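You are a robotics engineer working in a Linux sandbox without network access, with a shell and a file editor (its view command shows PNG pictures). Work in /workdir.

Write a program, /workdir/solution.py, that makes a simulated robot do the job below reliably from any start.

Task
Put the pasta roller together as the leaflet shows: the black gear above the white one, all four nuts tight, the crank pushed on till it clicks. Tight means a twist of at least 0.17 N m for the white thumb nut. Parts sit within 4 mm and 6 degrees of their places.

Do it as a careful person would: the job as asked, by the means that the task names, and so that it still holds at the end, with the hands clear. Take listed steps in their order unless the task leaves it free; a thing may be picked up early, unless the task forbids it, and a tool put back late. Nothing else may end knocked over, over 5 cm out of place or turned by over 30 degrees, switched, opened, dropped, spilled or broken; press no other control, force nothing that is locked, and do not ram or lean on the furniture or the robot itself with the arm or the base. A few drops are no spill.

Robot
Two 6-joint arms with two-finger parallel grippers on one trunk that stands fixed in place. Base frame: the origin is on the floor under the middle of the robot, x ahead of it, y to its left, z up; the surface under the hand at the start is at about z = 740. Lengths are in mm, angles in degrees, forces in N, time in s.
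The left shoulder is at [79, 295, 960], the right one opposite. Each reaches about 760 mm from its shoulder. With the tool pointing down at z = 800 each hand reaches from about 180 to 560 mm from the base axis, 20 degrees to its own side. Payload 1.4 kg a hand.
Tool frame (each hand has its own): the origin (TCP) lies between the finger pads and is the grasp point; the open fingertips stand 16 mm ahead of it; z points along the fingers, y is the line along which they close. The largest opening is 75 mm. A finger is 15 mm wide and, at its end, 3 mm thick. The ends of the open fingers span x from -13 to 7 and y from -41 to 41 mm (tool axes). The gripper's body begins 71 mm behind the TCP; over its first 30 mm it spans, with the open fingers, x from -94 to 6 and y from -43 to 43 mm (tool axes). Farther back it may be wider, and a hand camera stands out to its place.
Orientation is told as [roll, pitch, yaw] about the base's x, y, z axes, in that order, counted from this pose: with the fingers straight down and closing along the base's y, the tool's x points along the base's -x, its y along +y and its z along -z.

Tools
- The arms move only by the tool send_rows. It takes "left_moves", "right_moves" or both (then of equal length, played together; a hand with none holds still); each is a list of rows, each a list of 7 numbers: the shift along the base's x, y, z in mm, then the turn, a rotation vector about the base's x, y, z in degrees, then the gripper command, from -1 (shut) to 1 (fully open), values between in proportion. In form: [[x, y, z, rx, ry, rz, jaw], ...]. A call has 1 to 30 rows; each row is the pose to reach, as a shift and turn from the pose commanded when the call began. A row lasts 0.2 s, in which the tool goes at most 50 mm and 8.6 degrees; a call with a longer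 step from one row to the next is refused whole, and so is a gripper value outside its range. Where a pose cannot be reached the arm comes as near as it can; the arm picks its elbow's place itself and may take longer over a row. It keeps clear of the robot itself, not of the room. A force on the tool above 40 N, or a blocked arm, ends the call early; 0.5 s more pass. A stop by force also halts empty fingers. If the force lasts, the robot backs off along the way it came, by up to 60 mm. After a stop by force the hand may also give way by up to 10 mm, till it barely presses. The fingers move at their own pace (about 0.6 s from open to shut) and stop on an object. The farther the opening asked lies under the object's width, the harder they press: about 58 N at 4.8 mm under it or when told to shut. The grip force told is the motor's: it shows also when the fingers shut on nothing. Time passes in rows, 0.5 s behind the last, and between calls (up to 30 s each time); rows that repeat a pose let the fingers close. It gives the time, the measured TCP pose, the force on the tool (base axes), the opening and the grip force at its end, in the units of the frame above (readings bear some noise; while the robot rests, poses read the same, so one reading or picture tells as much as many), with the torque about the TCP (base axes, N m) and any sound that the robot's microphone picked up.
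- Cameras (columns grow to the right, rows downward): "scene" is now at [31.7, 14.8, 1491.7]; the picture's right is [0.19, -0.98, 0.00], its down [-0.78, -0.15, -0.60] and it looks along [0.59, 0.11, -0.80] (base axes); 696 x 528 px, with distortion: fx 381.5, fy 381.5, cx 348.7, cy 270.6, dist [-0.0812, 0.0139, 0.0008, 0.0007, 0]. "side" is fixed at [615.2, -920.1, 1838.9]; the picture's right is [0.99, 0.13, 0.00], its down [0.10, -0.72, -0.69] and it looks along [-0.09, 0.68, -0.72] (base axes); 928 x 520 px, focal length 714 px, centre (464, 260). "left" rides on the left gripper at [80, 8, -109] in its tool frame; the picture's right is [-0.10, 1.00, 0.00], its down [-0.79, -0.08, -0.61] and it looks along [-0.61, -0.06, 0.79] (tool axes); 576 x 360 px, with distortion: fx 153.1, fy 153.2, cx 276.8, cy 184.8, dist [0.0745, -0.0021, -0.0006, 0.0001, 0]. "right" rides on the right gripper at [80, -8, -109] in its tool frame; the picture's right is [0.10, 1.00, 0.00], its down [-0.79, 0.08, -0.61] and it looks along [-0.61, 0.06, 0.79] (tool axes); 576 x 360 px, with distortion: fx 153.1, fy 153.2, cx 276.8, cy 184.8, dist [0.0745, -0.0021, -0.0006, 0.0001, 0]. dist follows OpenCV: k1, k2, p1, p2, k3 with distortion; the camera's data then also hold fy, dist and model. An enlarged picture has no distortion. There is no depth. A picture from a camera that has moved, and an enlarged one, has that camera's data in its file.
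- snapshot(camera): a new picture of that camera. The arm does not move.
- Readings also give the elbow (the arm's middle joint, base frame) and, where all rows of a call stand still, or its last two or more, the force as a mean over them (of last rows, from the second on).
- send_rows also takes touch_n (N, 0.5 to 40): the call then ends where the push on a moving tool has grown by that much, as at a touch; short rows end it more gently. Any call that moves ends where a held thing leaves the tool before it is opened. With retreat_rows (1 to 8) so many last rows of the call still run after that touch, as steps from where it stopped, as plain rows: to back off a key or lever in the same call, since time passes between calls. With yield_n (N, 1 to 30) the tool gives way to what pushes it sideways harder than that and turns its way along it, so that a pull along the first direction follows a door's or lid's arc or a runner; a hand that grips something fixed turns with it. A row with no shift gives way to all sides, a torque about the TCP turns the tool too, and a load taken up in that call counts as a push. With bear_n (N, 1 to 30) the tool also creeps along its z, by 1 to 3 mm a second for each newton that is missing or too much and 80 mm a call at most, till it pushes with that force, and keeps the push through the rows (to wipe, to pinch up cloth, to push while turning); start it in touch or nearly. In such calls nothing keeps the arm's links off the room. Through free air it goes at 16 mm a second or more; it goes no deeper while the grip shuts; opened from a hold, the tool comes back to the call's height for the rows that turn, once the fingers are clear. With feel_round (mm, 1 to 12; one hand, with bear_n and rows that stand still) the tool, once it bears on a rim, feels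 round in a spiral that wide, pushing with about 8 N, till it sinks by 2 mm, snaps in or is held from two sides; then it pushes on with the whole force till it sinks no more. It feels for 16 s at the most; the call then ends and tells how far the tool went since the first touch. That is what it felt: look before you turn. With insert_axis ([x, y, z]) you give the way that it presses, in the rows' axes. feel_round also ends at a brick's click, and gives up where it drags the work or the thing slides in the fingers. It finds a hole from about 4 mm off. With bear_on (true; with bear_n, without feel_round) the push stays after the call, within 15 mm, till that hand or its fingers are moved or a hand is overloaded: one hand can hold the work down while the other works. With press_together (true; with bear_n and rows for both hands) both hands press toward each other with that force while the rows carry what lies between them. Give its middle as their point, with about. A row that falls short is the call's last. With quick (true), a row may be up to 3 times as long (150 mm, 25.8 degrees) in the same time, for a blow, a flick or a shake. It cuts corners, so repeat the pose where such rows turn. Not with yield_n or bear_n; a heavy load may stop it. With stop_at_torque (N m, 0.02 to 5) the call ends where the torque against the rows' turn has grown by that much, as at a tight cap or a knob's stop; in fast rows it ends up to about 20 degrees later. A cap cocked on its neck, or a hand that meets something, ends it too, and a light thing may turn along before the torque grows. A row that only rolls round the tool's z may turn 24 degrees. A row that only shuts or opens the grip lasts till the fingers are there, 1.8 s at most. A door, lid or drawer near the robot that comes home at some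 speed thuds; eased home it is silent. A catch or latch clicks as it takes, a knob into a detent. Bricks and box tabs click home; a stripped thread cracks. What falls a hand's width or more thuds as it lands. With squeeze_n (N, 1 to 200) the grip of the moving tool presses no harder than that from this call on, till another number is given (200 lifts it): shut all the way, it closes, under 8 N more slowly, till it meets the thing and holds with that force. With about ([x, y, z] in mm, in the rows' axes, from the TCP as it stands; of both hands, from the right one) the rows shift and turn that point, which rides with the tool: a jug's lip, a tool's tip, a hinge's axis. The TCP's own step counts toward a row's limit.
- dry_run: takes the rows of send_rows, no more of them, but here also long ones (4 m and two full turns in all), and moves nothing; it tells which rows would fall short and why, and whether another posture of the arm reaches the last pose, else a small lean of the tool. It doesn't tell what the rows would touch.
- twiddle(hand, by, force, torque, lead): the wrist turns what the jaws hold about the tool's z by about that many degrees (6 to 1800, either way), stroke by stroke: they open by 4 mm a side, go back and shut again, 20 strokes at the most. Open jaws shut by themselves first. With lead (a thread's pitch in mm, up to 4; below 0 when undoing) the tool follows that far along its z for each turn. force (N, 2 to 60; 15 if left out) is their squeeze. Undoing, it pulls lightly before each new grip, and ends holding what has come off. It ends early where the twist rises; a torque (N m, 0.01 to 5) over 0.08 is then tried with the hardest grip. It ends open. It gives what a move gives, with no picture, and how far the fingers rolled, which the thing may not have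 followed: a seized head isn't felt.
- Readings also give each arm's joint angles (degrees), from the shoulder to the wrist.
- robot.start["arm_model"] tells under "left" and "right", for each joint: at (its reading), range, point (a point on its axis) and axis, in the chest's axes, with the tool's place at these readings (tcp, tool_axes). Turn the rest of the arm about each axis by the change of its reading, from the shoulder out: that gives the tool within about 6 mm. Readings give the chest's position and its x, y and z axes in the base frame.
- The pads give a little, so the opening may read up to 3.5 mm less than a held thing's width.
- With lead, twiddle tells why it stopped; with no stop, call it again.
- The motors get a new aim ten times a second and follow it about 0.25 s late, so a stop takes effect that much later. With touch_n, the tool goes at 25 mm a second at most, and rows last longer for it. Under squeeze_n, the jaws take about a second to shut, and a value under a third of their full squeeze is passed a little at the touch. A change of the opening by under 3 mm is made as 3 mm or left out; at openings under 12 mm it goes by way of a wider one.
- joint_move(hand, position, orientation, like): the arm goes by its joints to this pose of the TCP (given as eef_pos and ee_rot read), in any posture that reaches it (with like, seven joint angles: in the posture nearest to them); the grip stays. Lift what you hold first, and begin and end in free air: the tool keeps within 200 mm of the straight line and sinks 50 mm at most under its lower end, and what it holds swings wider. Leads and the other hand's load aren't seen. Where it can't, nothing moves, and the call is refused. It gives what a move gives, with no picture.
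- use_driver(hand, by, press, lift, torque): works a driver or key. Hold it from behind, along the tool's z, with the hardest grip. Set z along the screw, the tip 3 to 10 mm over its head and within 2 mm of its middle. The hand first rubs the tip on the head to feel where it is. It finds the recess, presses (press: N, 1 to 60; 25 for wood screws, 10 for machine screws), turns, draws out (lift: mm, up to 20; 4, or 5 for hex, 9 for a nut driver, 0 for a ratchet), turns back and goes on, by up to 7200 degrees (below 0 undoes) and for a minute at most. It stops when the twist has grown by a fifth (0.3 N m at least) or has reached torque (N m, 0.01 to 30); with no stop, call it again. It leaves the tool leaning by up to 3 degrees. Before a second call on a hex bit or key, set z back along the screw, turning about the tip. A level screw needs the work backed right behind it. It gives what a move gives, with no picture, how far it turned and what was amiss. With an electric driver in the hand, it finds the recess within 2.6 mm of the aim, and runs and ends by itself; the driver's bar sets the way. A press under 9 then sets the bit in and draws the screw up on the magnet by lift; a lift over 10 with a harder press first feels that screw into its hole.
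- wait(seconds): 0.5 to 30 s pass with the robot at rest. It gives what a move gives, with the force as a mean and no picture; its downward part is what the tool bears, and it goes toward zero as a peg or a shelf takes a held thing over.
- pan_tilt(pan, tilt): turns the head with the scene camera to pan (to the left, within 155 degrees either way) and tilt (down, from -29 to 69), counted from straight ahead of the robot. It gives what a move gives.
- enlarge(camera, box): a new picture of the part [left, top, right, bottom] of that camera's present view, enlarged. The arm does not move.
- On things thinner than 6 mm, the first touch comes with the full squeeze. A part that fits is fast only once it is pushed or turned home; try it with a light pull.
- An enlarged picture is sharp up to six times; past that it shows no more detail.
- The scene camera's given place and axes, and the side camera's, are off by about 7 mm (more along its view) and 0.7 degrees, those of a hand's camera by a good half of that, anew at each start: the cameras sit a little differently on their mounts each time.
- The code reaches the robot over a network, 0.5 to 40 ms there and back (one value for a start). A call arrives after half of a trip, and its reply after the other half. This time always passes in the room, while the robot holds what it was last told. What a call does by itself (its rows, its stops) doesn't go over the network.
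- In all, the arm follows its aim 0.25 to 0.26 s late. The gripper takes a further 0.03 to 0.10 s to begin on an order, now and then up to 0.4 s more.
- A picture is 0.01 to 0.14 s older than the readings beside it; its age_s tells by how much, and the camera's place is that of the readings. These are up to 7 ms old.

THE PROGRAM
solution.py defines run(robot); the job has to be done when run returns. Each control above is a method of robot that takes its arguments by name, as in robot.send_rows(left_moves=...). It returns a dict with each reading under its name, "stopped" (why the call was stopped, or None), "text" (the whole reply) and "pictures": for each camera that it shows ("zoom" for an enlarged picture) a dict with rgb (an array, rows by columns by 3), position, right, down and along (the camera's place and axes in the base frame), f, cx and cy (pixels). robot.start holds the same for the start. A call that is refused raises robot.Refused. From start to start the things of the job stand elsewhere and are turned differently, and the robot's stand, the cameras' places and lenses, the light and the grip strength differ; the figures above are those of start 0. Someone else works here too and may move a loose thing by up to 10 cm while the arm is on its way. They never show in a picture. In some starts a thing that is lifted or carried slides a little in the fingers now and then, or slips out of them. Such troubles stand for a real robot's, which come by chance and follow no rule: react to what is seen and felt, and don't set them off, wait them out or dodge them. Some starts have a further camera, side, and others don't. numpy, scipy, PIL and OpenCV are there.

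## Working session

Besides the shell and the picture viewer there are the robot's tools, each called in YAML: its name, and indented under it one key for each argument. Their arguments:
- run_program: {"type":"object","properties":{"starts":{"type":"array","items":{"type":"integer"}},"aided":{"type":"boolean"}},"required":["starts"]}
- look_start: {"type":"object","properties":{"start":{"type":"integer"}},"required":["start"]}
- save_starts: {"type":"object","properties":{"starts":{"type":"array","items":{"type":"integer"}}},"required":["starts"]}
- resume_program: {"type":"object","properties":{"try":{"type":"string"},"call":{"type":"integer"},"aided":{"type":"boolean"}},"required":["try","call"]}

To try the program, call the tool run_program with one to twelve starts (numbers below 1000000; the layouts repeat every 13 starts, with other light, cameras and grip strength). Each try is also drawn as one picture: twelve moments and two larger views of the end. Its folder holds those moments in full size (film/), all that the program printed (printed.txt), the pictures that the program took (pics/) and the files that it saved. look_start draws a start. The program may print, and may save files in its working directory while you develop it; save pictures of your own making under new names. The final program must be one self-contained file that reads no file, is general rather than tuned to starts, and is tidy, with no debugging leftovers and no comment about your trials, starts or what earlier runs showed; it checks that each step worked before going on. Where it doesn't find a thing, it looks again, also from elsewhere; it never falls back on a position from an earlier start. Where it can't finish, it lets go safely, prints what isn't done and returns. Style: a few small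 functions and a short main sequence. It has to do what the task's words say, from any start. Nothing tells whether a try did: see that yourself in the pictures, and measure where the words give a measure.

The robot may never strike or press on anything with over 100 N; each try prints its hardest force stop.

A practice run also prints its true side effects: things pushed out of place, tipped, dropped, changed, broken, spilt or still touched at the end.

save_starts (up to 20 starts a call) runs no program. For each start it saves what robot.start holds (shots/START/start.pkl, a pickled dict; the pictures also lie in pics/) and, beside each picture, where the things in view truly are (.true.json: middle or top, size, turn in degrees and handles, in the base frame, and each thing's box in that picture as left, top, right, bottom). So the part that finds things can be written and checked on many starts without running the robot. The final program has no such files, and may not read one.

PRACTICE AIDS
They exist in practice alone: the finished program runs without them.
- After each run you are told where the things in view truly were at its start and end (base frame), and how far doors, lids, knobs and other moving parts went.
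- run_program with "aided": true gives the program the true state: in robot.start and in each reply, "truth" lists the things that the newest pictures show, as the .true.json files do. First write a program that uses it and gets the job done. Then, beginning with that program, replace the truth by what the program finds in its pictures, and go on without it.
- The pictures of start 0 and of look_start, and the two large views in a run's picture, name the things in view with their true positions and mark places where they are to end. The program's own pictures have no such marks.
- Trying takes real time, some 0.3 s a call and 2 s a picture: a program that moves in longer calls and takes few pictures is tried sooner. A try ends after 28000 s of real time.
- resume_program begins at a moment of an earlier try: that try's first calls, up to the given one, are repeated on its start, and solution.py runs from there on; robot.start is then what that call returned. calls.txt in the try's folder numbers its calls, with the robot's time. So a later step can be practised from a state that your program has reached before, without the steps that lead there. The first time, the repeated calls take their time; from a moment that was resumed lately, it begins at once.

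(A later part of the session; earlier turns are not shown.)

View /workdir/pics/m.png

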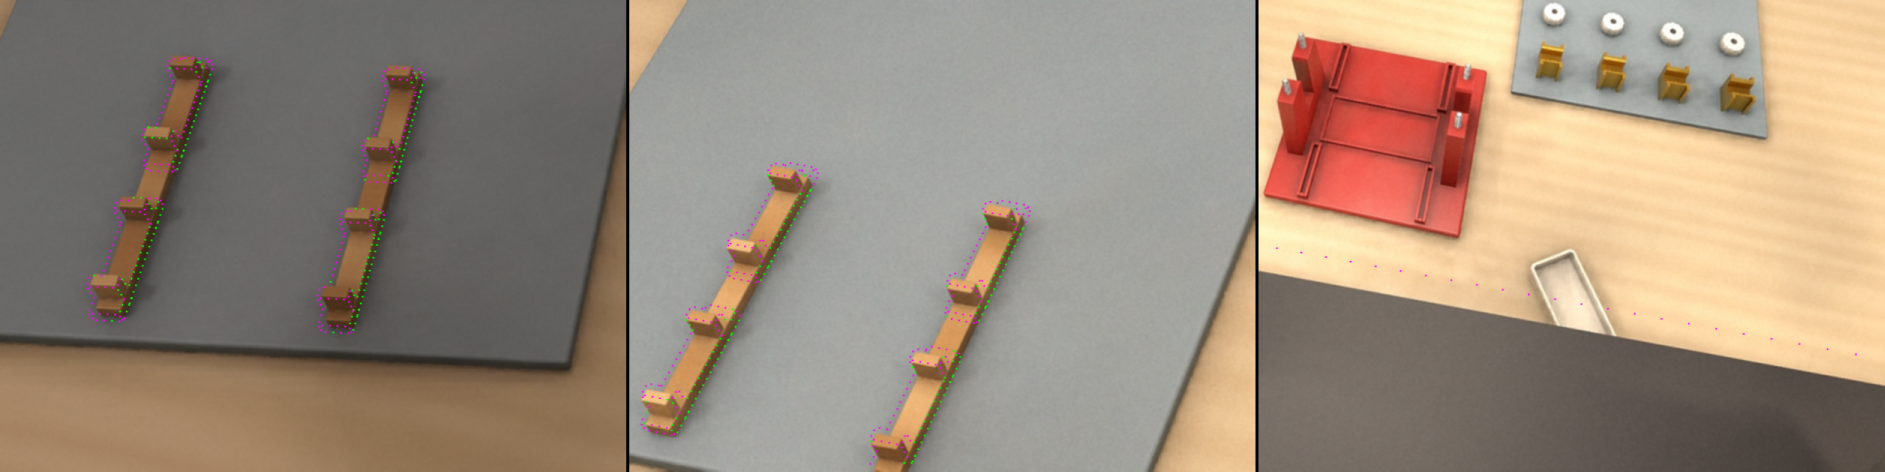

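```bash
cd /workdir && wc -l src/*.py && cat src/e_bench.py
```

```text
  128 src/a_kin.py
  146 src/b_shape.py
  142 src/c_parts.py
  280 src/d_vision.py
  196 src/e_bench.py
  233 src/f_arm.py
  164 src/g_plan.py
  483 src/h_job.py
  126 src/zdev.py
   39 src/zexp.py
 1937 total


# ---------------------------------------------------------------- the bench, as the head's camera sees it

CRADLED = 4.5  # by how much their cradles raise the rollers
GROUNDS = ("frame", "mat")  # the things that others lie on
PLACES = [np.array([x, y, TABLE_Z + 4]) for x in (590, 310) for y in (400, 130, -140, -340, 600)]
Area = namedtuple("Area", "view centre reach")


def around(centre, reach):
    return centre + list(product((-reach, reach), (-reach, reach), (0, 70)))


def stance(shape, rest, spin):
    """The pose of a shape that lies in this way with its middle over the origin."""
    at = turned(spin * Z) @ turned(rest) @ pose(-shape.middle)
    return pose(-apply(at, shape.vertices)[:, 2].min() * Z) @ at


def lain(body, floor):
    """The pose of a body once it has come to lie flat on the floor."""
    tilt = np.cross(max([*body.pose[:3, :3].T, *-body.pose[:3, :3].T], key=Z.dot), Z)
    at = pose(body.middle) @ turned(unit(tilt) * np.degrees(np.arcsin(length(tilt)))) @ pose(-body.middle) @ body.pose
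    return pose((floor - apply(at, body.shape.vertices)[:, 2].min()) * Z) @ at


def overturned(body):
    return body.pose @ pose(2 * body.shape.middle * Z, turn(180 * X))


def looks_red(view, body, others=()):
    insides = apply(body.pose, np.vstack([(corners + corners.mean(0)) / 2 for corners in body.shape.corners]))
    red, green, blue = view.sample(view.project(insides)).T
    shown = ~np.any([view.hidden(insides, other, 0) for other in others], axis=0)
    return np.sum(np.sign(red - np.maximum(1.6 * green, 3.5 * green - 2.5 * blue)) * shown) > 0


def colours_match(view, body):
    """Whether only the frame is red, and a roller shows teeth of its colour at the right end."""
    if "roller" not in body.name:
        return body.name == "frame" or not looks_red(view, body)
    rings = [apply(body.pose, x * X + 17 * spokes(X, 80)) for x in (-100, 0, 100)]
    gear, drum, bare = (np.log(view.sample(view.project(ring)).sum(1) + 30) for ring in rings)
    toothed = np.percentile(np.abs(np.diff(gear)), 65) > 1.3 * np.percentile(np.abs(np.diff(bare)), 65)
    return toothed and (np.median(gear) < np.median(drum) - 0.5) == ("black" in body.name)


def telling_matches(view, body, others):
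    """How well those edges show that a body has only as it stands, and those that it would have only on its head."""
    ways = body, Body(body.shape, overturned(body))
    this, that = (Fit([view], [way], {way: lying(way, 1, 2, 2)}, others).refine((2, 1)).outlines[0] for way in ways)
    apart = length(this.pixels()[:, None] - that.pixels()) > 1.3 * view.scale(body.middle)
    return this.match(1.0)[1][apart.all(1)], that.match(1.0)[1][apart.all(0)]


class Bench:
    """The things on the table."""

    def __init__(self, robot):
        robot.pan_tilt(pan=10, tilt=55)
        picture = robot.snapshot(camera="scene")["pictures"]["scene"]
        self.robot, self.things, self.doubted, self.strays = robot, [], [], []
        self.whole = View(picture, Body(None, camera_pose(picture), name="scene"))

    def all(self, *names):
        return [thing for thing in self.things if thing.name in names]

    def nearest(self, point, *names):
        return min(self.all(*names), key=lambda thing: length(thing.middle - point))

    def floor(self, point):
        """The height of the table, the mat or the machine below this point."""
        supports = [thing for thing in self.things if thing.name in GROUNDS or thing.carrier in self.things]
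        falls = [thing.shape.cast(apply(inverse(thing.pose), point), -thing.pose[2:3, :3])[0][0] for thing in supports]
        return max([TABLE_Z] + [point[2] - fall for fall in falls])

    def footing(self, body):
        """The points of the floor below a thing's four corners."""
        corners = apply(body.pose, body.shape.middle + 1.05 * body.shape.half * list(product(SIGNS, repeat=3)))
        return np.array([[x, y, TABLE_Z if body.name in GROUNDS else self.floor([x, y, z + 12])]
                         for x, y, z in sorted(corners, key=Z.dot)[:4]])

    def leeway(self, body, shift, spin):
        return lying(body, shift, spin, min(np.ptp(self.footing(body)[:, 2]), 10))

    def area(self, place, reach, height=4):
        """A view of what lies so high over the table around a place."""
        centre = np.array([*place[:2], TABLE_Z + height])
        return Area(self.whole.enlarged(self.robot, around(centre, reach + 30), 0), centre, reach)

    def placings(self, view, name, at):
        """How a thing that shows at this pose may truly lie: flat, or leaning over an edge."""
        body = Body(KINDS[name].shape, at, name=name)
        sight, foot = body.middle - view.camera.pose[:3, 3], body.vertices[:, 2].min()
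        floor = TABLE_Z if name in GROUNDS else self.floor([*body.middle[:2], foot + 15]) + CRADLED * ("roller" in name)
        body.local = pose(sight / sight[2] * (floor - foot)) @ at
        footing = self.footing(body)
        if not 2 < np.ptp(footing[:, 2]) < 25:
            return [body]
        normal = np.linalg.svd(footing - footing.mean(0))[2][2]
        middle = body.middle + sight / sight[2] * (footing[:, 2].mean() - floor)
        lean = pose(middle, turn(np.degrees(np.cross(Z, normal / normal[2])))) @ pose(-body.middle)
        return [body, Body(body.shape, lean @ body.pose, name=name)]

    def candidate(self, view, body, known):
        """Fits a thing to the view; gives how well it shows by edges of its own, and the thing."""
        fit = Fit([view], [body], {body: self.leeway(body, 4, 2.5)}, [*self.things, ROBOT_BASE]).seek()
        if not (fit.outlines and colours_match(view, body)):
            return 0, body
        outline, = fit.outlines
        u, v = np.clip(outline.origins, 0, view.size - 1).astype(int).T
        own = np.sum(1 - known[outline.bins, v, u]) / max(len(Outline(view, body).points), 1)
        doubts = sum(thing.name == body.name and length(thing.middle - body.middle) < length(body.shape.half) for thing in self.doubted)
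        return outline.support() * min(1, own / 0.7) * view.shows(body.vertices).mean() - 0.06 * doubts, body

    def find(self, name, areas, least, toppled=False):
        """Adds the missing things of a kind that show at least so well in these areas."""
        kind, candidates, found = KINDS[name], [], []
        rests = kind.rests if toppled else [UPRIGHT]
        stances = [stance(kind.shape, rest, spin) for rest in rests for spin in range(0, kind.rests[rest], 6)]
        for area in areas:
            known = known_edges(area.view, self.things)
            poses = guesses(*area, known, kind.shape, stances, 6 if name in GROUNDS else 20)
            candidates += [self.candidate(area.view, body, known) for at in poses for body in self.placings(area.view, name, at)]
        for score, body in sorted(candidates, key=lambda candidate: -candidate[0]):
            rivals = [thing for thing in self.things
                      if (thing.name in GROUNDS if name in GROUNDS else thing.name not in ("mat", "cradle"))]
            apart = all(length(body.middle - rival.middle) > 1.5 * body.shape.half[:2].min() for rival in rivals)
            if name in self.missing() and score > least and apart and clearance([body], rivals) > -2:
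                found.append(body)
                self.things.append(body)
        return found

    def missing(self):
        return [name for name, kind in KINDS.items() if len(self.all(name)) < kind.count]

    def survey(self):
        """Finds the frame and the mats, sets the camera right by them, and then finds the parts."""
        self.things.clear()
        overview, areas = self.whole.enlarged(self.robot, list(product((250, 750), (-400, 650), [TABLE_Z])), 0), []
        for name in GROUNDS:
            found = self.find(name, [Area(overview, np.array([500, y, TABLE_Z]), 200) for y in (-170, 130, 430)], 0.45)
            if not found:
                raise Setback(f"no {name} to be seen")
            areas += [self.area(thing.middle, 145) for thing in found]
            loose = {self.whole.camera: leeway([5, 5, 10, 0.7, 0.7, 0.7]), **{t: lying(t, 30, 5) for t in self.things}}
            Fit([area.view for area in areas], self.things, loose).refine((8, 5, 3, 1.8, 1.0))
        self.complete(areas[1:])

    def add_cradles(self):
        for roller in self.all("white roller", "black roller"):
            mat = self.nearest(roller.middle, "mat")
            self.things.append(Body(CRADLE, inverse(mat.pose) @ roller.pose, mat, "cradle"))

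    def complete(self, areas, toppled=False):
        """Looks for the missing things in these areas, and then all over the table and on top of the machine.
        Those that show best are taken first."""
        for least, everywhere in ((0.68, False), (0.57, False), (0.52 + 0.2 * self.whole.glare, True)):
            if everywhere and self.missing():
                areas = [self.area(place, 150) for place in PLACES] + [self.area(frame.middle, 110, 88) for frame in self.all("frame")]
            for name in self.missing():
                for thing in self.find(name, areas, least, toppled):
                    if toppled:
                        self.look_closer(thing)

    def look_closer(self, thing):
        """Finds a thing anew in a close view, which tells best how it lies."""
        area = self.area(thing.middle, max(length(thing.shape.half), 40), thing.vertices[:, 2].min() - TABLE_Z)
        self.things.remove(thing)
        found = self.find(thing.name, [area], 0.45, True)
        self.things += [] if found else [thing]
        self.strays += found or [thing]

    def find_again(self, thing):
        """Looks for a large thing around the place where it was last."""
        self.things.remove(thing)
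        for body in self.find(thing.name, [self.area(thing.middle, 170, 0)], 0.45):
            thing.local = min([body.pose @ turned(twin) for twin in HALF_TURNS], key=lambda twin: stride(twin, thing.pose))
            self.things.remove(body)
        self.things.append(thing)

    def review(self, doubtful):
        """Forgets the loose things that no longer lie where they did; gives the areas that it looked at."""
        areas = []
        for thing in [thing for thing in self.things if not thing.carrier]:
            if all(length((thing.middle - area.centre)[:2]) > 130 for area in areas):
                areas.append(self.area(thing.middle, 145))
            nearest = min(areas, key=lambda area: length(thing.middle - area.centre))
            gone = Fit([nearest.view], [thing], {thing: self.leeway(thing, 3, 2)}, self.things).seek().score() < 0.5
            if thing.name not in GROUNDS and (gone or thing is doubtful):
                self.things.remove(thing)
                self.doubted += [thing] * (thing is doubtful and thing in self.strays)
            elif gone:
                self.find_again(thing)
        return areas
```

```bash
cd /workdir && cat src/h_job.py
```

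```text
# ---------------------------------------------------------------- handling parts

WORK_PLACE = pose((335, 85, TABLE_Z), turn(-90 * Z))  # where both hands reach all over the frame
TRIES = 8
LOOKOUTS = [(0, -5, 120, 45, 0, 0), (0, 45, 48, 75, 0, 85), (-28, 25, 85, 62, 0, 0)]  # joint angles of the left arm
NEAR_LOOKOUT = (0, 5, 95, 80, 0, 0)
THREAD = 6  # how far a nut goes down from where its thread takes
FEET = 110  # how far the frame's feet are from its middle
# In the frame's axes: a part's place, for how many mm before it the fit is close, after how many of them the part has
# surely entered, and the axes whose z leads out of it
Seat = namedtuple("Seat", "name place depth sunk axes", defaults=[2.5, np.eye(3)])
SEATS = [Seat("tray", (0, 0, 13.6), 4.3),
         *[Seat("feed table", (0, y, 13.6), 8.5) for y in (60, -60)],
         *[Seat("block", (x, 0, 46.1), 69) for x in (-80, 80)], Seat("white roller", (0, 0, 73.1), 22),
         *[Seat("block", (x, 0, 80.1), 35) for x in (-80, 80)], Seat("black roller", (0, 0, 107.1), 22),
         *[Seat("bridge", (x, 0, 115), 22) for x in (-80, 80)],
         *[Seat("nut", (x, y, 131), 6) for x in (-80, 80) for y in (25, -25)],
         Seat("crank", (94.5, 0, 105.9), 15, 6, turn(90 * Y))]


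class Berth:
    """A part on its way into a seat. Offsets are in the seat's axes, counted from its mouth."""

    def __init__(self, frame, seat, move):
        self.frame, self.seat, (self.part, self.arm, self.grip) = frame, seat, move[:3]
        self.trim, self.lean, self.drag = 0 * Z, 0 * Z, 1.0
        self.goal = Body(None, inverse(frame.pose) @ move.goal, frame)

    def outward(self, offset):
        return self.frame.pose[:3, :3] @ self.seat.axes @ offset

    def gap(self):
        return (self.part.pose - self.goal.pose)[:3, 3] @ self.outward(np.eye(3)) - self.seat.depth * Z

    def part_at(self, offset):
        at = self.goal.pose
        return pose(at[:3, 3] + self.outward(offset + self.seat.depth * Z), turn(self.outward(self.lean)) @ at[:3, :3])

    def tool_at(self, offset):
        return self.part_at(offset + self.trim) @ inverse(self.part.local)

    def go(self, *offsets, pace, push=0 * Z):
        self.arm.glide(*map(self.tool_at, offsets), pace=pace, push=self.outward(push))

    def hover(self, offset):
        """Brings the part before the seat, and learns by how much the arm has to aim beside it."""
        self.drag = 1.0
        for _ in range(3):
            self.go(offset + 5 * Z, offset, pace=6)
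            miss = (offset - self.gap()) * (X + Y)
            self.trim = np.clip(self.trim + 0.6 * miss, -4, 4)
            if length(miss) < 1.8:
                return

    def slide_in(self, attempt):
        """Sets the part on the rim of its seat and slides it across; tells whether it has dropped in."""
        if self.gap()[2] > 3 or length(self.gap()[:2]) > 3.5 or attempt in (2, 4):
            self.hover(5 * Z)
            self.go(-3 * Z, pace=4)
        for sweep in range(5):
            aside, height = self.gap() * (X + Y), self.gap()[2]
            if height < -self.seat.sunk or sweep == 4 or length(aside) > 6:
                return height < -self.seat.sunk and length(aside) < 5
            across = unit(0.35 * attempt * spokes(Z, 4)[sweep] - aside)
            self.go(aside + (length(aside) + 1.5) * across + (min(height, 0) - 2) * Z, pace=1.5, push=self.drag * across - 4 * Z)
            self.drag = np.clip(self.drag + 0.15 * (1.5 - self.gap() @ across), 0, 5)

    def toe_in(self, attempt):
        """Sets a flat part on the rim of its seat, dips a corner in, slides that into the seat's corner and levels
        the part; tells whether it has dropped in."""
        corner = (X + Y) * SIGNS[attempt % 2]
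        self.go(7 * Z - 5 * corner, pace=6)
        self.go(-3 * Z - 5 * corner, pace=4, push=-2 * Z)
        rim, self.lean = self.gap()[2], np.cross(Z, corner) * [4, 2.5, 0]
        self.go(-3 * Z - 5 * corner, pace=8, push=-2 * Z)
        self.go(-3 * Z + 3 * corner, pace=2.5, push=2.5 * corner - 2 * Z)
        self.lean = 0 * Z
        self.go(-7 * Z + 2 * corner, pace=8, push=1.5 * corner - 2 * Z)
        dropped = rim - self.gap()[2] > self.seat.depth - 1.1
        if dropped:
            self.part.local = inverse(self.arm.tool.pose) @ self.goal.pose
        return dropped

    def press(self, rocking):
        """Pushes the part down its seat, rocking it with so many N."""
        home = -self.seat.depth * Z
        if rocking:
            pushes = [self.outward(rocking * (0.6 * spoke - Z)) for spoke in spokes(Z, 12)]
            self.arm.play(self.arm.joints_at(np.array([self.tool_at(home + 2 * spoke) for spoke in spokes(Z, 12)])), np.array(pushes))
        self.go(home, pace=12, push=-4 * Z)

    def is_home(self):
        """Whether the part is so far in that it will settle in its place."""
        return self.gap()[2] + self.seat.depth < 1.5 + self.seat.depth / 9 and length(self.gap()[:2]) < 3.5

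    def snap_on(self):
        """Pushes the part on, harder and harder, till it is heard to click."""
        arm = self.arm
        for force in (10, 14, 17, 20, 23):
            if "snap" in arm.heard:
                break
            with suppress(Setback):
                arm.play([arm.joints_at(self.tool_at(self.gap() * Z - 2 * Z))] * 2, self.outward(-force * Z))
        if "snap" not in arm.heard:
            raise Setback(f"the {self.part.name} does not click")


def post_gaps(at):
    """The ways that the frame's two near posts still have to go."""
    posts = [middle for middle, _, _ in KINDS["frame"].pinches]
    return (apply(WORK_PLACE, posts) - apply(at, posts)) * (X + Y)


def towed(frame, post, mats):
    """The poses that the frame takes by itself while one post is drawn, till it is there or something is in the way."""
    way = [frame.pose]
    while len(way) < 80:
        at, gaps = way[-1], post_gaps(way[-1])
        pull, lever = gaps[post] - 0.3 * gaps[1 - post], at[:3, :3] @ KINDS["frame"].pinches[post][0]
        spin = np.degrees(np.cross(lever, 3 * unit(pull))[2] / FEET ** 2)
        after = Body(frame.shape, pose(at[:3, 3] + 3 * unit(pull), turn(spin * Z) @ at[:3, :3]))
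        if length(pull) < 3 or turn_of(at @ inverse(WORK_PLACE))[2] * np.sign(spin) > 30 \
                or clearance([after], mats) < min(clearance([frame], mats) - 1, 3):
            break
        way.append(after.pose)
    return way[1:]


def next_tow(arms, frame, things):
    """The move by one post that brings the frame nearest to the work place, and the frame's way."""
    mats = [thing for thing in things if thing.name == "mat"]
    ways = [towed(frame, post, mats) for post in (0, 1)]
    tows = [(post, way[:count]) for post, way in enumerate(ways) for count in range(len(way), 2, -8)]
    for post, way in sorted(tows, key=lambda tow: np.square(post_gaps(tow[1][-1])).sum()):
        if move := best_move(arms, frame, grips(frame, [KINDS["frame"].pinches[post]]), way[-1:], things):
            return move, way
    raise Setback("no way to draw the frame nearer")


class Job:
    def __init__(self, robot):
        self.arms = [Arm(robot, "left", 1), Arm(robot, "right", -1)]
        for arm in self.arms:
            arm.prepare()
        self.bench = Bench(robot)
        self.robot, self.things = robot, self.bench.things
        self.frame = self.handled = self.origin = self.berth = None

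    def get_bearings(self):
        """Finds the things, and lets each hand see its side of the bench."""
        self.bench.survey()
        self.frame, = self.bench.all("frame")
        if self.frame.pose[1, 0] > 0:
            self.frame.local = self.frame.local @ turned(180 * Z)
        for arm, posture in product(self.arms[::-1], LOOKOUTS):
            self.peer(arm, posture, self.bench.nearest(arm.shoulder[:3, 3], "mat").middle)
        self.search(toppled=False)
        self.bench.add_cradles()

    def nearest_arm(self, point):
        return min(self.arms, key=lambda arm: length(point - arm.shoulder[:3, 3]))

    def peer(self, arm, posture, place):
        """Takes an arm into a posture, swung toward a place, and measures where its hand is."""
        x, y, _ = place - arm.shoulder[:3, 3]
        self.use(arm)
        arm.travel(arm.mirrored(posture) + np.eye(6)[0] * np.degrees(np.arctan2(y, x)), self.things)
        self.look(arm, self.bench.nearest(place, *GROUNDS))

    def look(self, arm, thing, points=None, slack=2):
        """Measures where the hand is beside a thing, and how a part sits in the hand."""
        view = arm.see(thing.vertices if points is None else points)
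        near = [other for other in self.things if other not in (thing, arm.held) and length(other.middle - thing.middle) < 200]
        loose = {thing: self.bench.leeway(thing, slack, 50 * slack / length(thing.shape.half))}
        if slack > 2:
            Fit([view], [thing], loose, near + arm.bodies()[:3]).seek()
        arm.locate(view, [thing, *near], loose)
        return view

    def use(self, arm):
        """Takes the other hand out of the way."""
        for other in self.arms:
            if other is not arm and np.abs(other.q - other.rest).max() > 5:
                other.travel(other.rest, self.things)

    def take(self, move):
        """Shuts a hand on a part."""
        part, arm, grip = move[:3]
        self.handled = part
        self.use(arm)
        hovers = (grip.tool @ pose(-back * Z) for back in range(25, 200, 5))
        hover = next(at for at in hovers if clearance(hand_bodies(Body(None, part.pose @ at), grip.width - 4), [part]) > 15)
        arm.jaw = opening(grip.width, True)
        arm.travel(arm.joints_at(part.pose @ hover), self.things)
        self.look(arm, part, slack=5 if part in self.bench.strays else 2)
        arm.descend(part.pose @ hover @ pose(8 * Z), part.pose @ grip.tool)
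        arm.grip(0)
        if arm.width < 1 or abs(arm.width - grip.width) > 3.5:
            raise Setback(f"the fingers missed the {part.name}")
        arm.held, arm.heard, self.origin = part, "", part.pose
        self.bench.strays = without(self.bench.strays, part)
        part.put_on(arm.tool)
        part.local[1, 3] += (inverse(grip.tool) - part.local)[1] @ grip.tool[:, 3]

    def let_go(self, arm, carrier=None):
        arm.relax()
        part, width, arm.held = arm.held, arm.width, None
        part.put_on(carrier)
        arm.jaw = opening(width + 1, False)
        arm.send([arm.read])
        aways = (arm.tool.pose @ pose(-back * Z) for back in range(15, 200, 5))
        arm.glide(next(at for at in aways if clearance(hand_bodies(Body(None, at), width - 4), [part]) > 8), pace=25)

    def fetch_frame(self, near_enough=18):
        """Draws the frame to the work place, by one post after the other."""
        frame, pull = self.frame, 17
        for _ in range(10):
            if length(post_gaps(frame.pose)).max() < near_enough:
                return
            move, way = next_tow(self.arms, frame, self.things)
            self.take(move)
            arm, post = move.arm, inverse(frame.local)
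            ahead = unit((way[-1] @ post - arm.tool.pose)[:3, 3])
            with suppress(Setback):
                arm.follow(arm.joints_at(np.array(way) @ post), pace=15, push=pull * ahead + 4 * Z)
            self.let_go(arm)
            frame.local = lain(frame, TABLE_Z)
            arm.take_up()
            self.look(arm, frame, slack=10)
            pull = np.clip(pull + ((way[-1] - frame.pose) @ post)[:3, 3] @ ahead / 12, 8, 19)
        raise Setback("the frame does not come nearer")

    def put(self, arm, goal):
        """Sets the held part down. Where the way is short and free, the part stays just over the floor."""
        part = arm.held
        tool, obstacles = goal @ inverse(part.local), FURNITURE + without(self.things, part)
        low_way = pose(8 * Z) @ arm.tool.pose, pose(8 * Z) @ tool
        if length((goal - part.pose)[:3, 3]) < 130 and all(clearance(arm.bodies(at), obstacles) > 4 and reach_cost(arm, at) < np.inf
                                                           for at in between(*low_way, 20)):
            arm.glide(*low_way, pace=18)
        else:
            arm.travel(arm.joints_at(pose(14 * Z) @ tool), self.things)
        arm.glide(pose(-1.5 * Z) @ tool, pace=5, push=-2 * Z)
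        self.let_go(arm)
        foot = apply(goal, part.shape.vertices)[:, 2].min()
        part.local = lain(part, TABLE_Z if foot < TABLE_Z + 5 else foot)
        self.look(arm, part, slack=7)

    def rake(self, part):
        """Draws a part nearer with the fingertips."""
        arm, self.handled = self.nearest_arm(part.middle), part
        self.use(arm)
        tool, outward = rake_pose(arm, part)
        arm.jaw = min(0.55 * np.ptp(part.vertices @ tool[:3, 1]), 75)
        arm.travel(arm.joints_at(pose(25 * Z - 10 * outward) @ tool), self.things)
        self.look(arm, part)
        tool, outward = rake_pose(arm, part)
        pull = rake_pull(arm, part, outward, self.things)
        arm.descend(pose(18 * Z) @ tool, tool)
        arm.glide(pose(pull - 12 * outward - 2 * Z) @ tool, pose(pull + 18 * Z) @ tool, pace=15)
        part.local = pose(pull) @ part.local
        self.look(arm, part, slack=10)

    def search_seat(self, berth):
        """Looks whether a lost part lies in or on its seat."""
        view = self.view_seat(berth, 1.5)
        poses = [berth.part_at(offset) for offset in (-berth.seat.depth * Z, 0 * Z, *8 * spokes(Z, 4))]
        sightings = [self.inspect(berth, view, at) for at in poses]
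        for score, seen in sorted(sightings, key=lambda sighting: -sighting[0]):
            if score > 0.55 and not looks_red(view, seen, [self.frame]):
                berth.part.local = seen.pose
                self.things.append(berth.part)
                break
        self.clear_hand(berth.arm)

    def search(self, toppled):
        """Looks for the missing things with the hands' cameras: on the mats, behind the frame and all over the table."""
        for place in [*(mat.middle for mat in self.bench.all("mat")), apply(self.frame.pose, (0, 130, 4)), *PLACES]:
            if self.bench.missing():
                arm = self.nearest_arm(place)
                with suppress(Setback):
                    self.peer(arm, LOOKOUTS[1] if place[0] > 400 else NEAR_LOOKOUT, place)
                area = Area(arm.see(around(place, 80)), place, 150)
                for name in self.bench.missing():
                    self.bench.strays += self.bench.find(name, [area], 0.6, toppled)

    def check_way_up(self, move):
        """Whether a part that has strayed stands as it seems to, seen from two sides, and not on its head."""
        part, arm, grip = move[:3]
        over, *rolled = (pose(70 * Z) @ part.pose @ grip.tool @ turned(roll * Z) for roll in (0, -80, 80))
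        upright, inverted, others = [0.5], [0.5], without(self.things, part)
        self.handled = part
        self.use(arm)
        for tool in (min(rolled, key=partial(reach_cost, arm)), over):
            if reach_cost(arm, tool) < np.inf and clearance(arm.bodies(tool), FURNITURE + others) > 10:
                arm.travel(arm.joints_at(tool), self.things)
                for matches, new in zip((upright, inverted), telling_matches(self.look(arm, part), part, others + arm.bodies()[:3])):
                    matches.extend(new)
        if np.mean(inverted) < np.mean(upright) + 0.1:
            return True
        part.local = overturned(part)
        return False

    def choose(self, seat):
        """The way to bring a loose part to its seat. A part that lies awkwardly is first put handy."""
        if seat.name in self.bench.missing():
            self.search(toppled=True)
        parts = sorted((part for part in self.bench.all(seat.name) if not part.carrier), key=lambda part: part.middle[0])
        if not parts:
            raise Setback(f"no {seat.name} to be seen")
        goals = [self.frame.pose @ pose(seat.place) @ turned(twin) for twin in KINDS[seat.name].twins]
        entry = self.frame.pose[:3, :3] @ seat.axes @ (seat.depth * Z)
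        unsure = parts[0] in self.bench.strays and seat.name in ("block", "nut")
        for _ in range(9):
            if move := direct_move(self.arms, parts[0], goals, self.things, entry):
                if not unsure or self.check_way_up(move):
                    return move
            else:
                self.put_handy(parts, goals, entry)
        raise Setback(f"no way to take the {seat.name}")

    def put_handy(self, parts, goals, entry):
        """Moves the first of these parts, or one that is in its way, to where it is easier to take."""
        moves = (handier_move(self.arms, part, goals, self.things, entry) or righting_move(self.arms, part, self.things)
                 for part in parts if clearance([part], parts[:1]) < 20)
        if move := next(filter(None, moves), None):
            self.take(move)
            self.put(move.arm, move.goal)
        else:
            self.rake(parts[0])

    def watch(self, berth):
        """Measures where the hand is before a seat, and where the part is as long as it shows well."""
        mouth = apply(berth.part_at(0 * Z), berth.part.shape.middle)
        corners = apply(berth.part.pose if berth.arm.held else berth.goal.pose, berth.part.shape.vertices)
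        view = self.look(berth.arm, self.frame, np.vstack([corners, mouth + 45 * spokes(Z, 8)]), 1)
        if berth.arm.held and berth.gap()[2] > -8 and berth.part.name != "tray":
            berth.arm.measure_hold(view, self.things)
        return view

    def insert(self, berth):
        enter = berth.toe_in if berth.part.name == "tray" else berth.slide_in
        for attempt in range(6):
            self.watch(berth)
            if enter(attempt):
                for rocking in (0, 6):
                    berth.press(rocking)
                    if not berth.is_home():
                        self.watch(berth)
                    if berth.is_home():
                        return
            if berth.gap()[2] < -berth.seat.sunk:
                berth.go(berth.gap() * (X + Y) + 10 * Z, pace=12)
        raise Setback(f"the {berth.part.name} does not go in")

    def bring(self, seat):
        self.fetch_frame(40)
        move = self.choose(seat)
        berth = self.berth = Berth(self.frame, seat, move)
        self.take(move)
        if seat.name == "tray":  # the frame will hide it
            move.arm.glide(pose(20 * Z) @ move.arm.tool.pose, pace=12)
            move.arm.measure_hold(move.arm.see(move.part.vertices), self.things)
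        berth.arm.travel(berth.arm.joints_at(berth.tool_at(14 * Z)), self.things)
        self.insert(berth)
        if seat.name == "crank":
            berth.snap_on()
        self.let_go(berth.arm, self.frame)

    def mount(self, seat):
        """Brings a part into its seat, unless that is done, and looks whether it sits right."""
        if not (self.berth and self.berth.seat is seat and self.berth.part.carrier is self.frame):
            self.bring(seat)
        if seat.name != "crank" and not self.confirm(self.berth):
            self.berth.part.put_on(None)
            raise Setback(f"the {seat.name} does not sit in its place")

    def view_seat(self, berth, far):
        """Looks at a seat with the empty hand, from so far aside that the posts do not hide it."""
        aside = far * self.frame.pose[:3, :3] @ (-0.7 * berth.seat.depth * np.sign(berth.seat.place[0]), 0, 32)
        self.use(berth.arm)
        berth.arm.travel(berth.arm.joints_at(pose(aside) @ berth.part_at(0 * Z) @ berth.grip.tool), self.things)
        return self.watch(berth)

    def inspect(self, berth, view, at):
        """Fits the free part to a view, beginning at this pose; gives how well it shows, and where."""
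        part = Body(berth.part.shape, at, name=berth.part.name)
        others = without(self.things, berth.part) + berth.arm.bodies()[:3]
        return Fit([view], [part], {part: leeway([2, 2, 3, 3, 3, 3])}, others).seek().score(), part

    def confirm(self, berth, lower=0):
        """Looks whether a part that was let go sits in its seat; if in doubt, also from farther away."""
        part = berth.part
        part.carrier, part.local = self.frame, pose(-lower * Z) @ berth.goal.local
        for far in (1, 2):
            view = self.view_seat(berth, far)
            score, seen = self.inspect(berth, view, part.pose)
            offset = seen.middle - part.middle
            aside = length(np.cross(unit(seen.middle - view.camera.pose[:3, 3]), offset))
            if score > 0.4 and aside < 3.5 and not (lower and offset[2] > 3 + 6 * view.glare):
                return True
        return False

    def tighten(self, berth):
        """Screws a nut down, stroke by stroke, till it takes the twist."""
        arm = berth.arm
        circle = np.array([pose(berth.seat.place + 17.5 * Z, turn(-spin * Z) @ DOWN) for spin in range(0, 360, 10)])
        first = np.abs(arm.joints_at(self.frame.pose @ circle)[:, 5] - 109).argmin()
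        stroke = np.roll(circle, -first, axis=0)[:22]
        self.use(arm)
        arm.jaw = 35
        arm.travel(arm.joints_at(self.frame.pose @ pose(29 * Z) @ stroke[0]), self.things)
        self.watch(berth)
        arm.descend(*[self.frame.pose @ pose(height * Z) @ stroke[0] for height in (21, 3)])
        arm.screw(self.frame.pose @ stroke)
        arm.glide(pose(25 * Z) @ arm.tool.pose, pace=25, squeeze_n=200)
        if not self.confirm(berth, THREAD):
            raise Setback("the nut is not down")

    def assemble(self, seat):
        self.persist(self.mount, seat)
        if seat.name == "nut":
            self.persist(self.tighten, self.berth)

    def clear_hand(self, arm):
        """Puts back what a hand holds, and takes it out of the way."""
        part = arm.held
        arm.note(self.robot.wait(seconds=0.5))
        arm.take_up()
        if part is self.frame:
            self.let_go(arm)
        elif part and arm.width > 1.5:
            if self.berth and self.berth.part is part and length(self.berth.gap()) < 30:
                self.berth.go(10 * Z, pace=12)
            self.put(arm, self.origin)
        elif part:
            arm.held = None
            part.put_on(None)
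        elif arm.jaw == 0:
            arm.grip(arm.width + 10)
        arm.travel(arm.rest, self.things)

    def take_stock(self):
        """Clears the hands, and looks where everything has got to."""
        for arm in self.arms:
            self.clear_hand(arm)
        areas, berth = self.bench.review(self.handled), self.berth
        if berth and berth.part not in self.things and berth.part.name in self.bench.missing() and length(berth.gap()[:2]) < 30:
            self.search_seat(berth)
        self.bench.complete(areas, toppled=True)

    def persist(self, step, *arguments):
        """Does a step, and tries again after a setback."""
        for attempt in range(TRIES):
            try:
                if attempt:
                    self.take_stock()
                return step(*arguments)
            except (Setback, self.robot.Refused):
                if attempt == TRIES - 1:
                    raise

    def withdraw(self):
        for arm in self.arms:
            for _ in range(TRIES):
                with suppress(Setback, self.robot.Refused):
                    self.clear_hand(arm)
                    break


def run(robot):
    job, to_fit = Job(robot), list(SEATS)
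    try:
        job.persist(job.get_bearings)
        job.persist(job.fetch_frame)
        while to_fit:
            job.assemble(to_fit[0])
            del to_fit[0]
    except (Setback, robot.Refused) as setback:
        print(f"Not finished: {setback}. Still to fit: {', '.join(seat.name for seat in to_fit)}.")
    job.withdraw()
```

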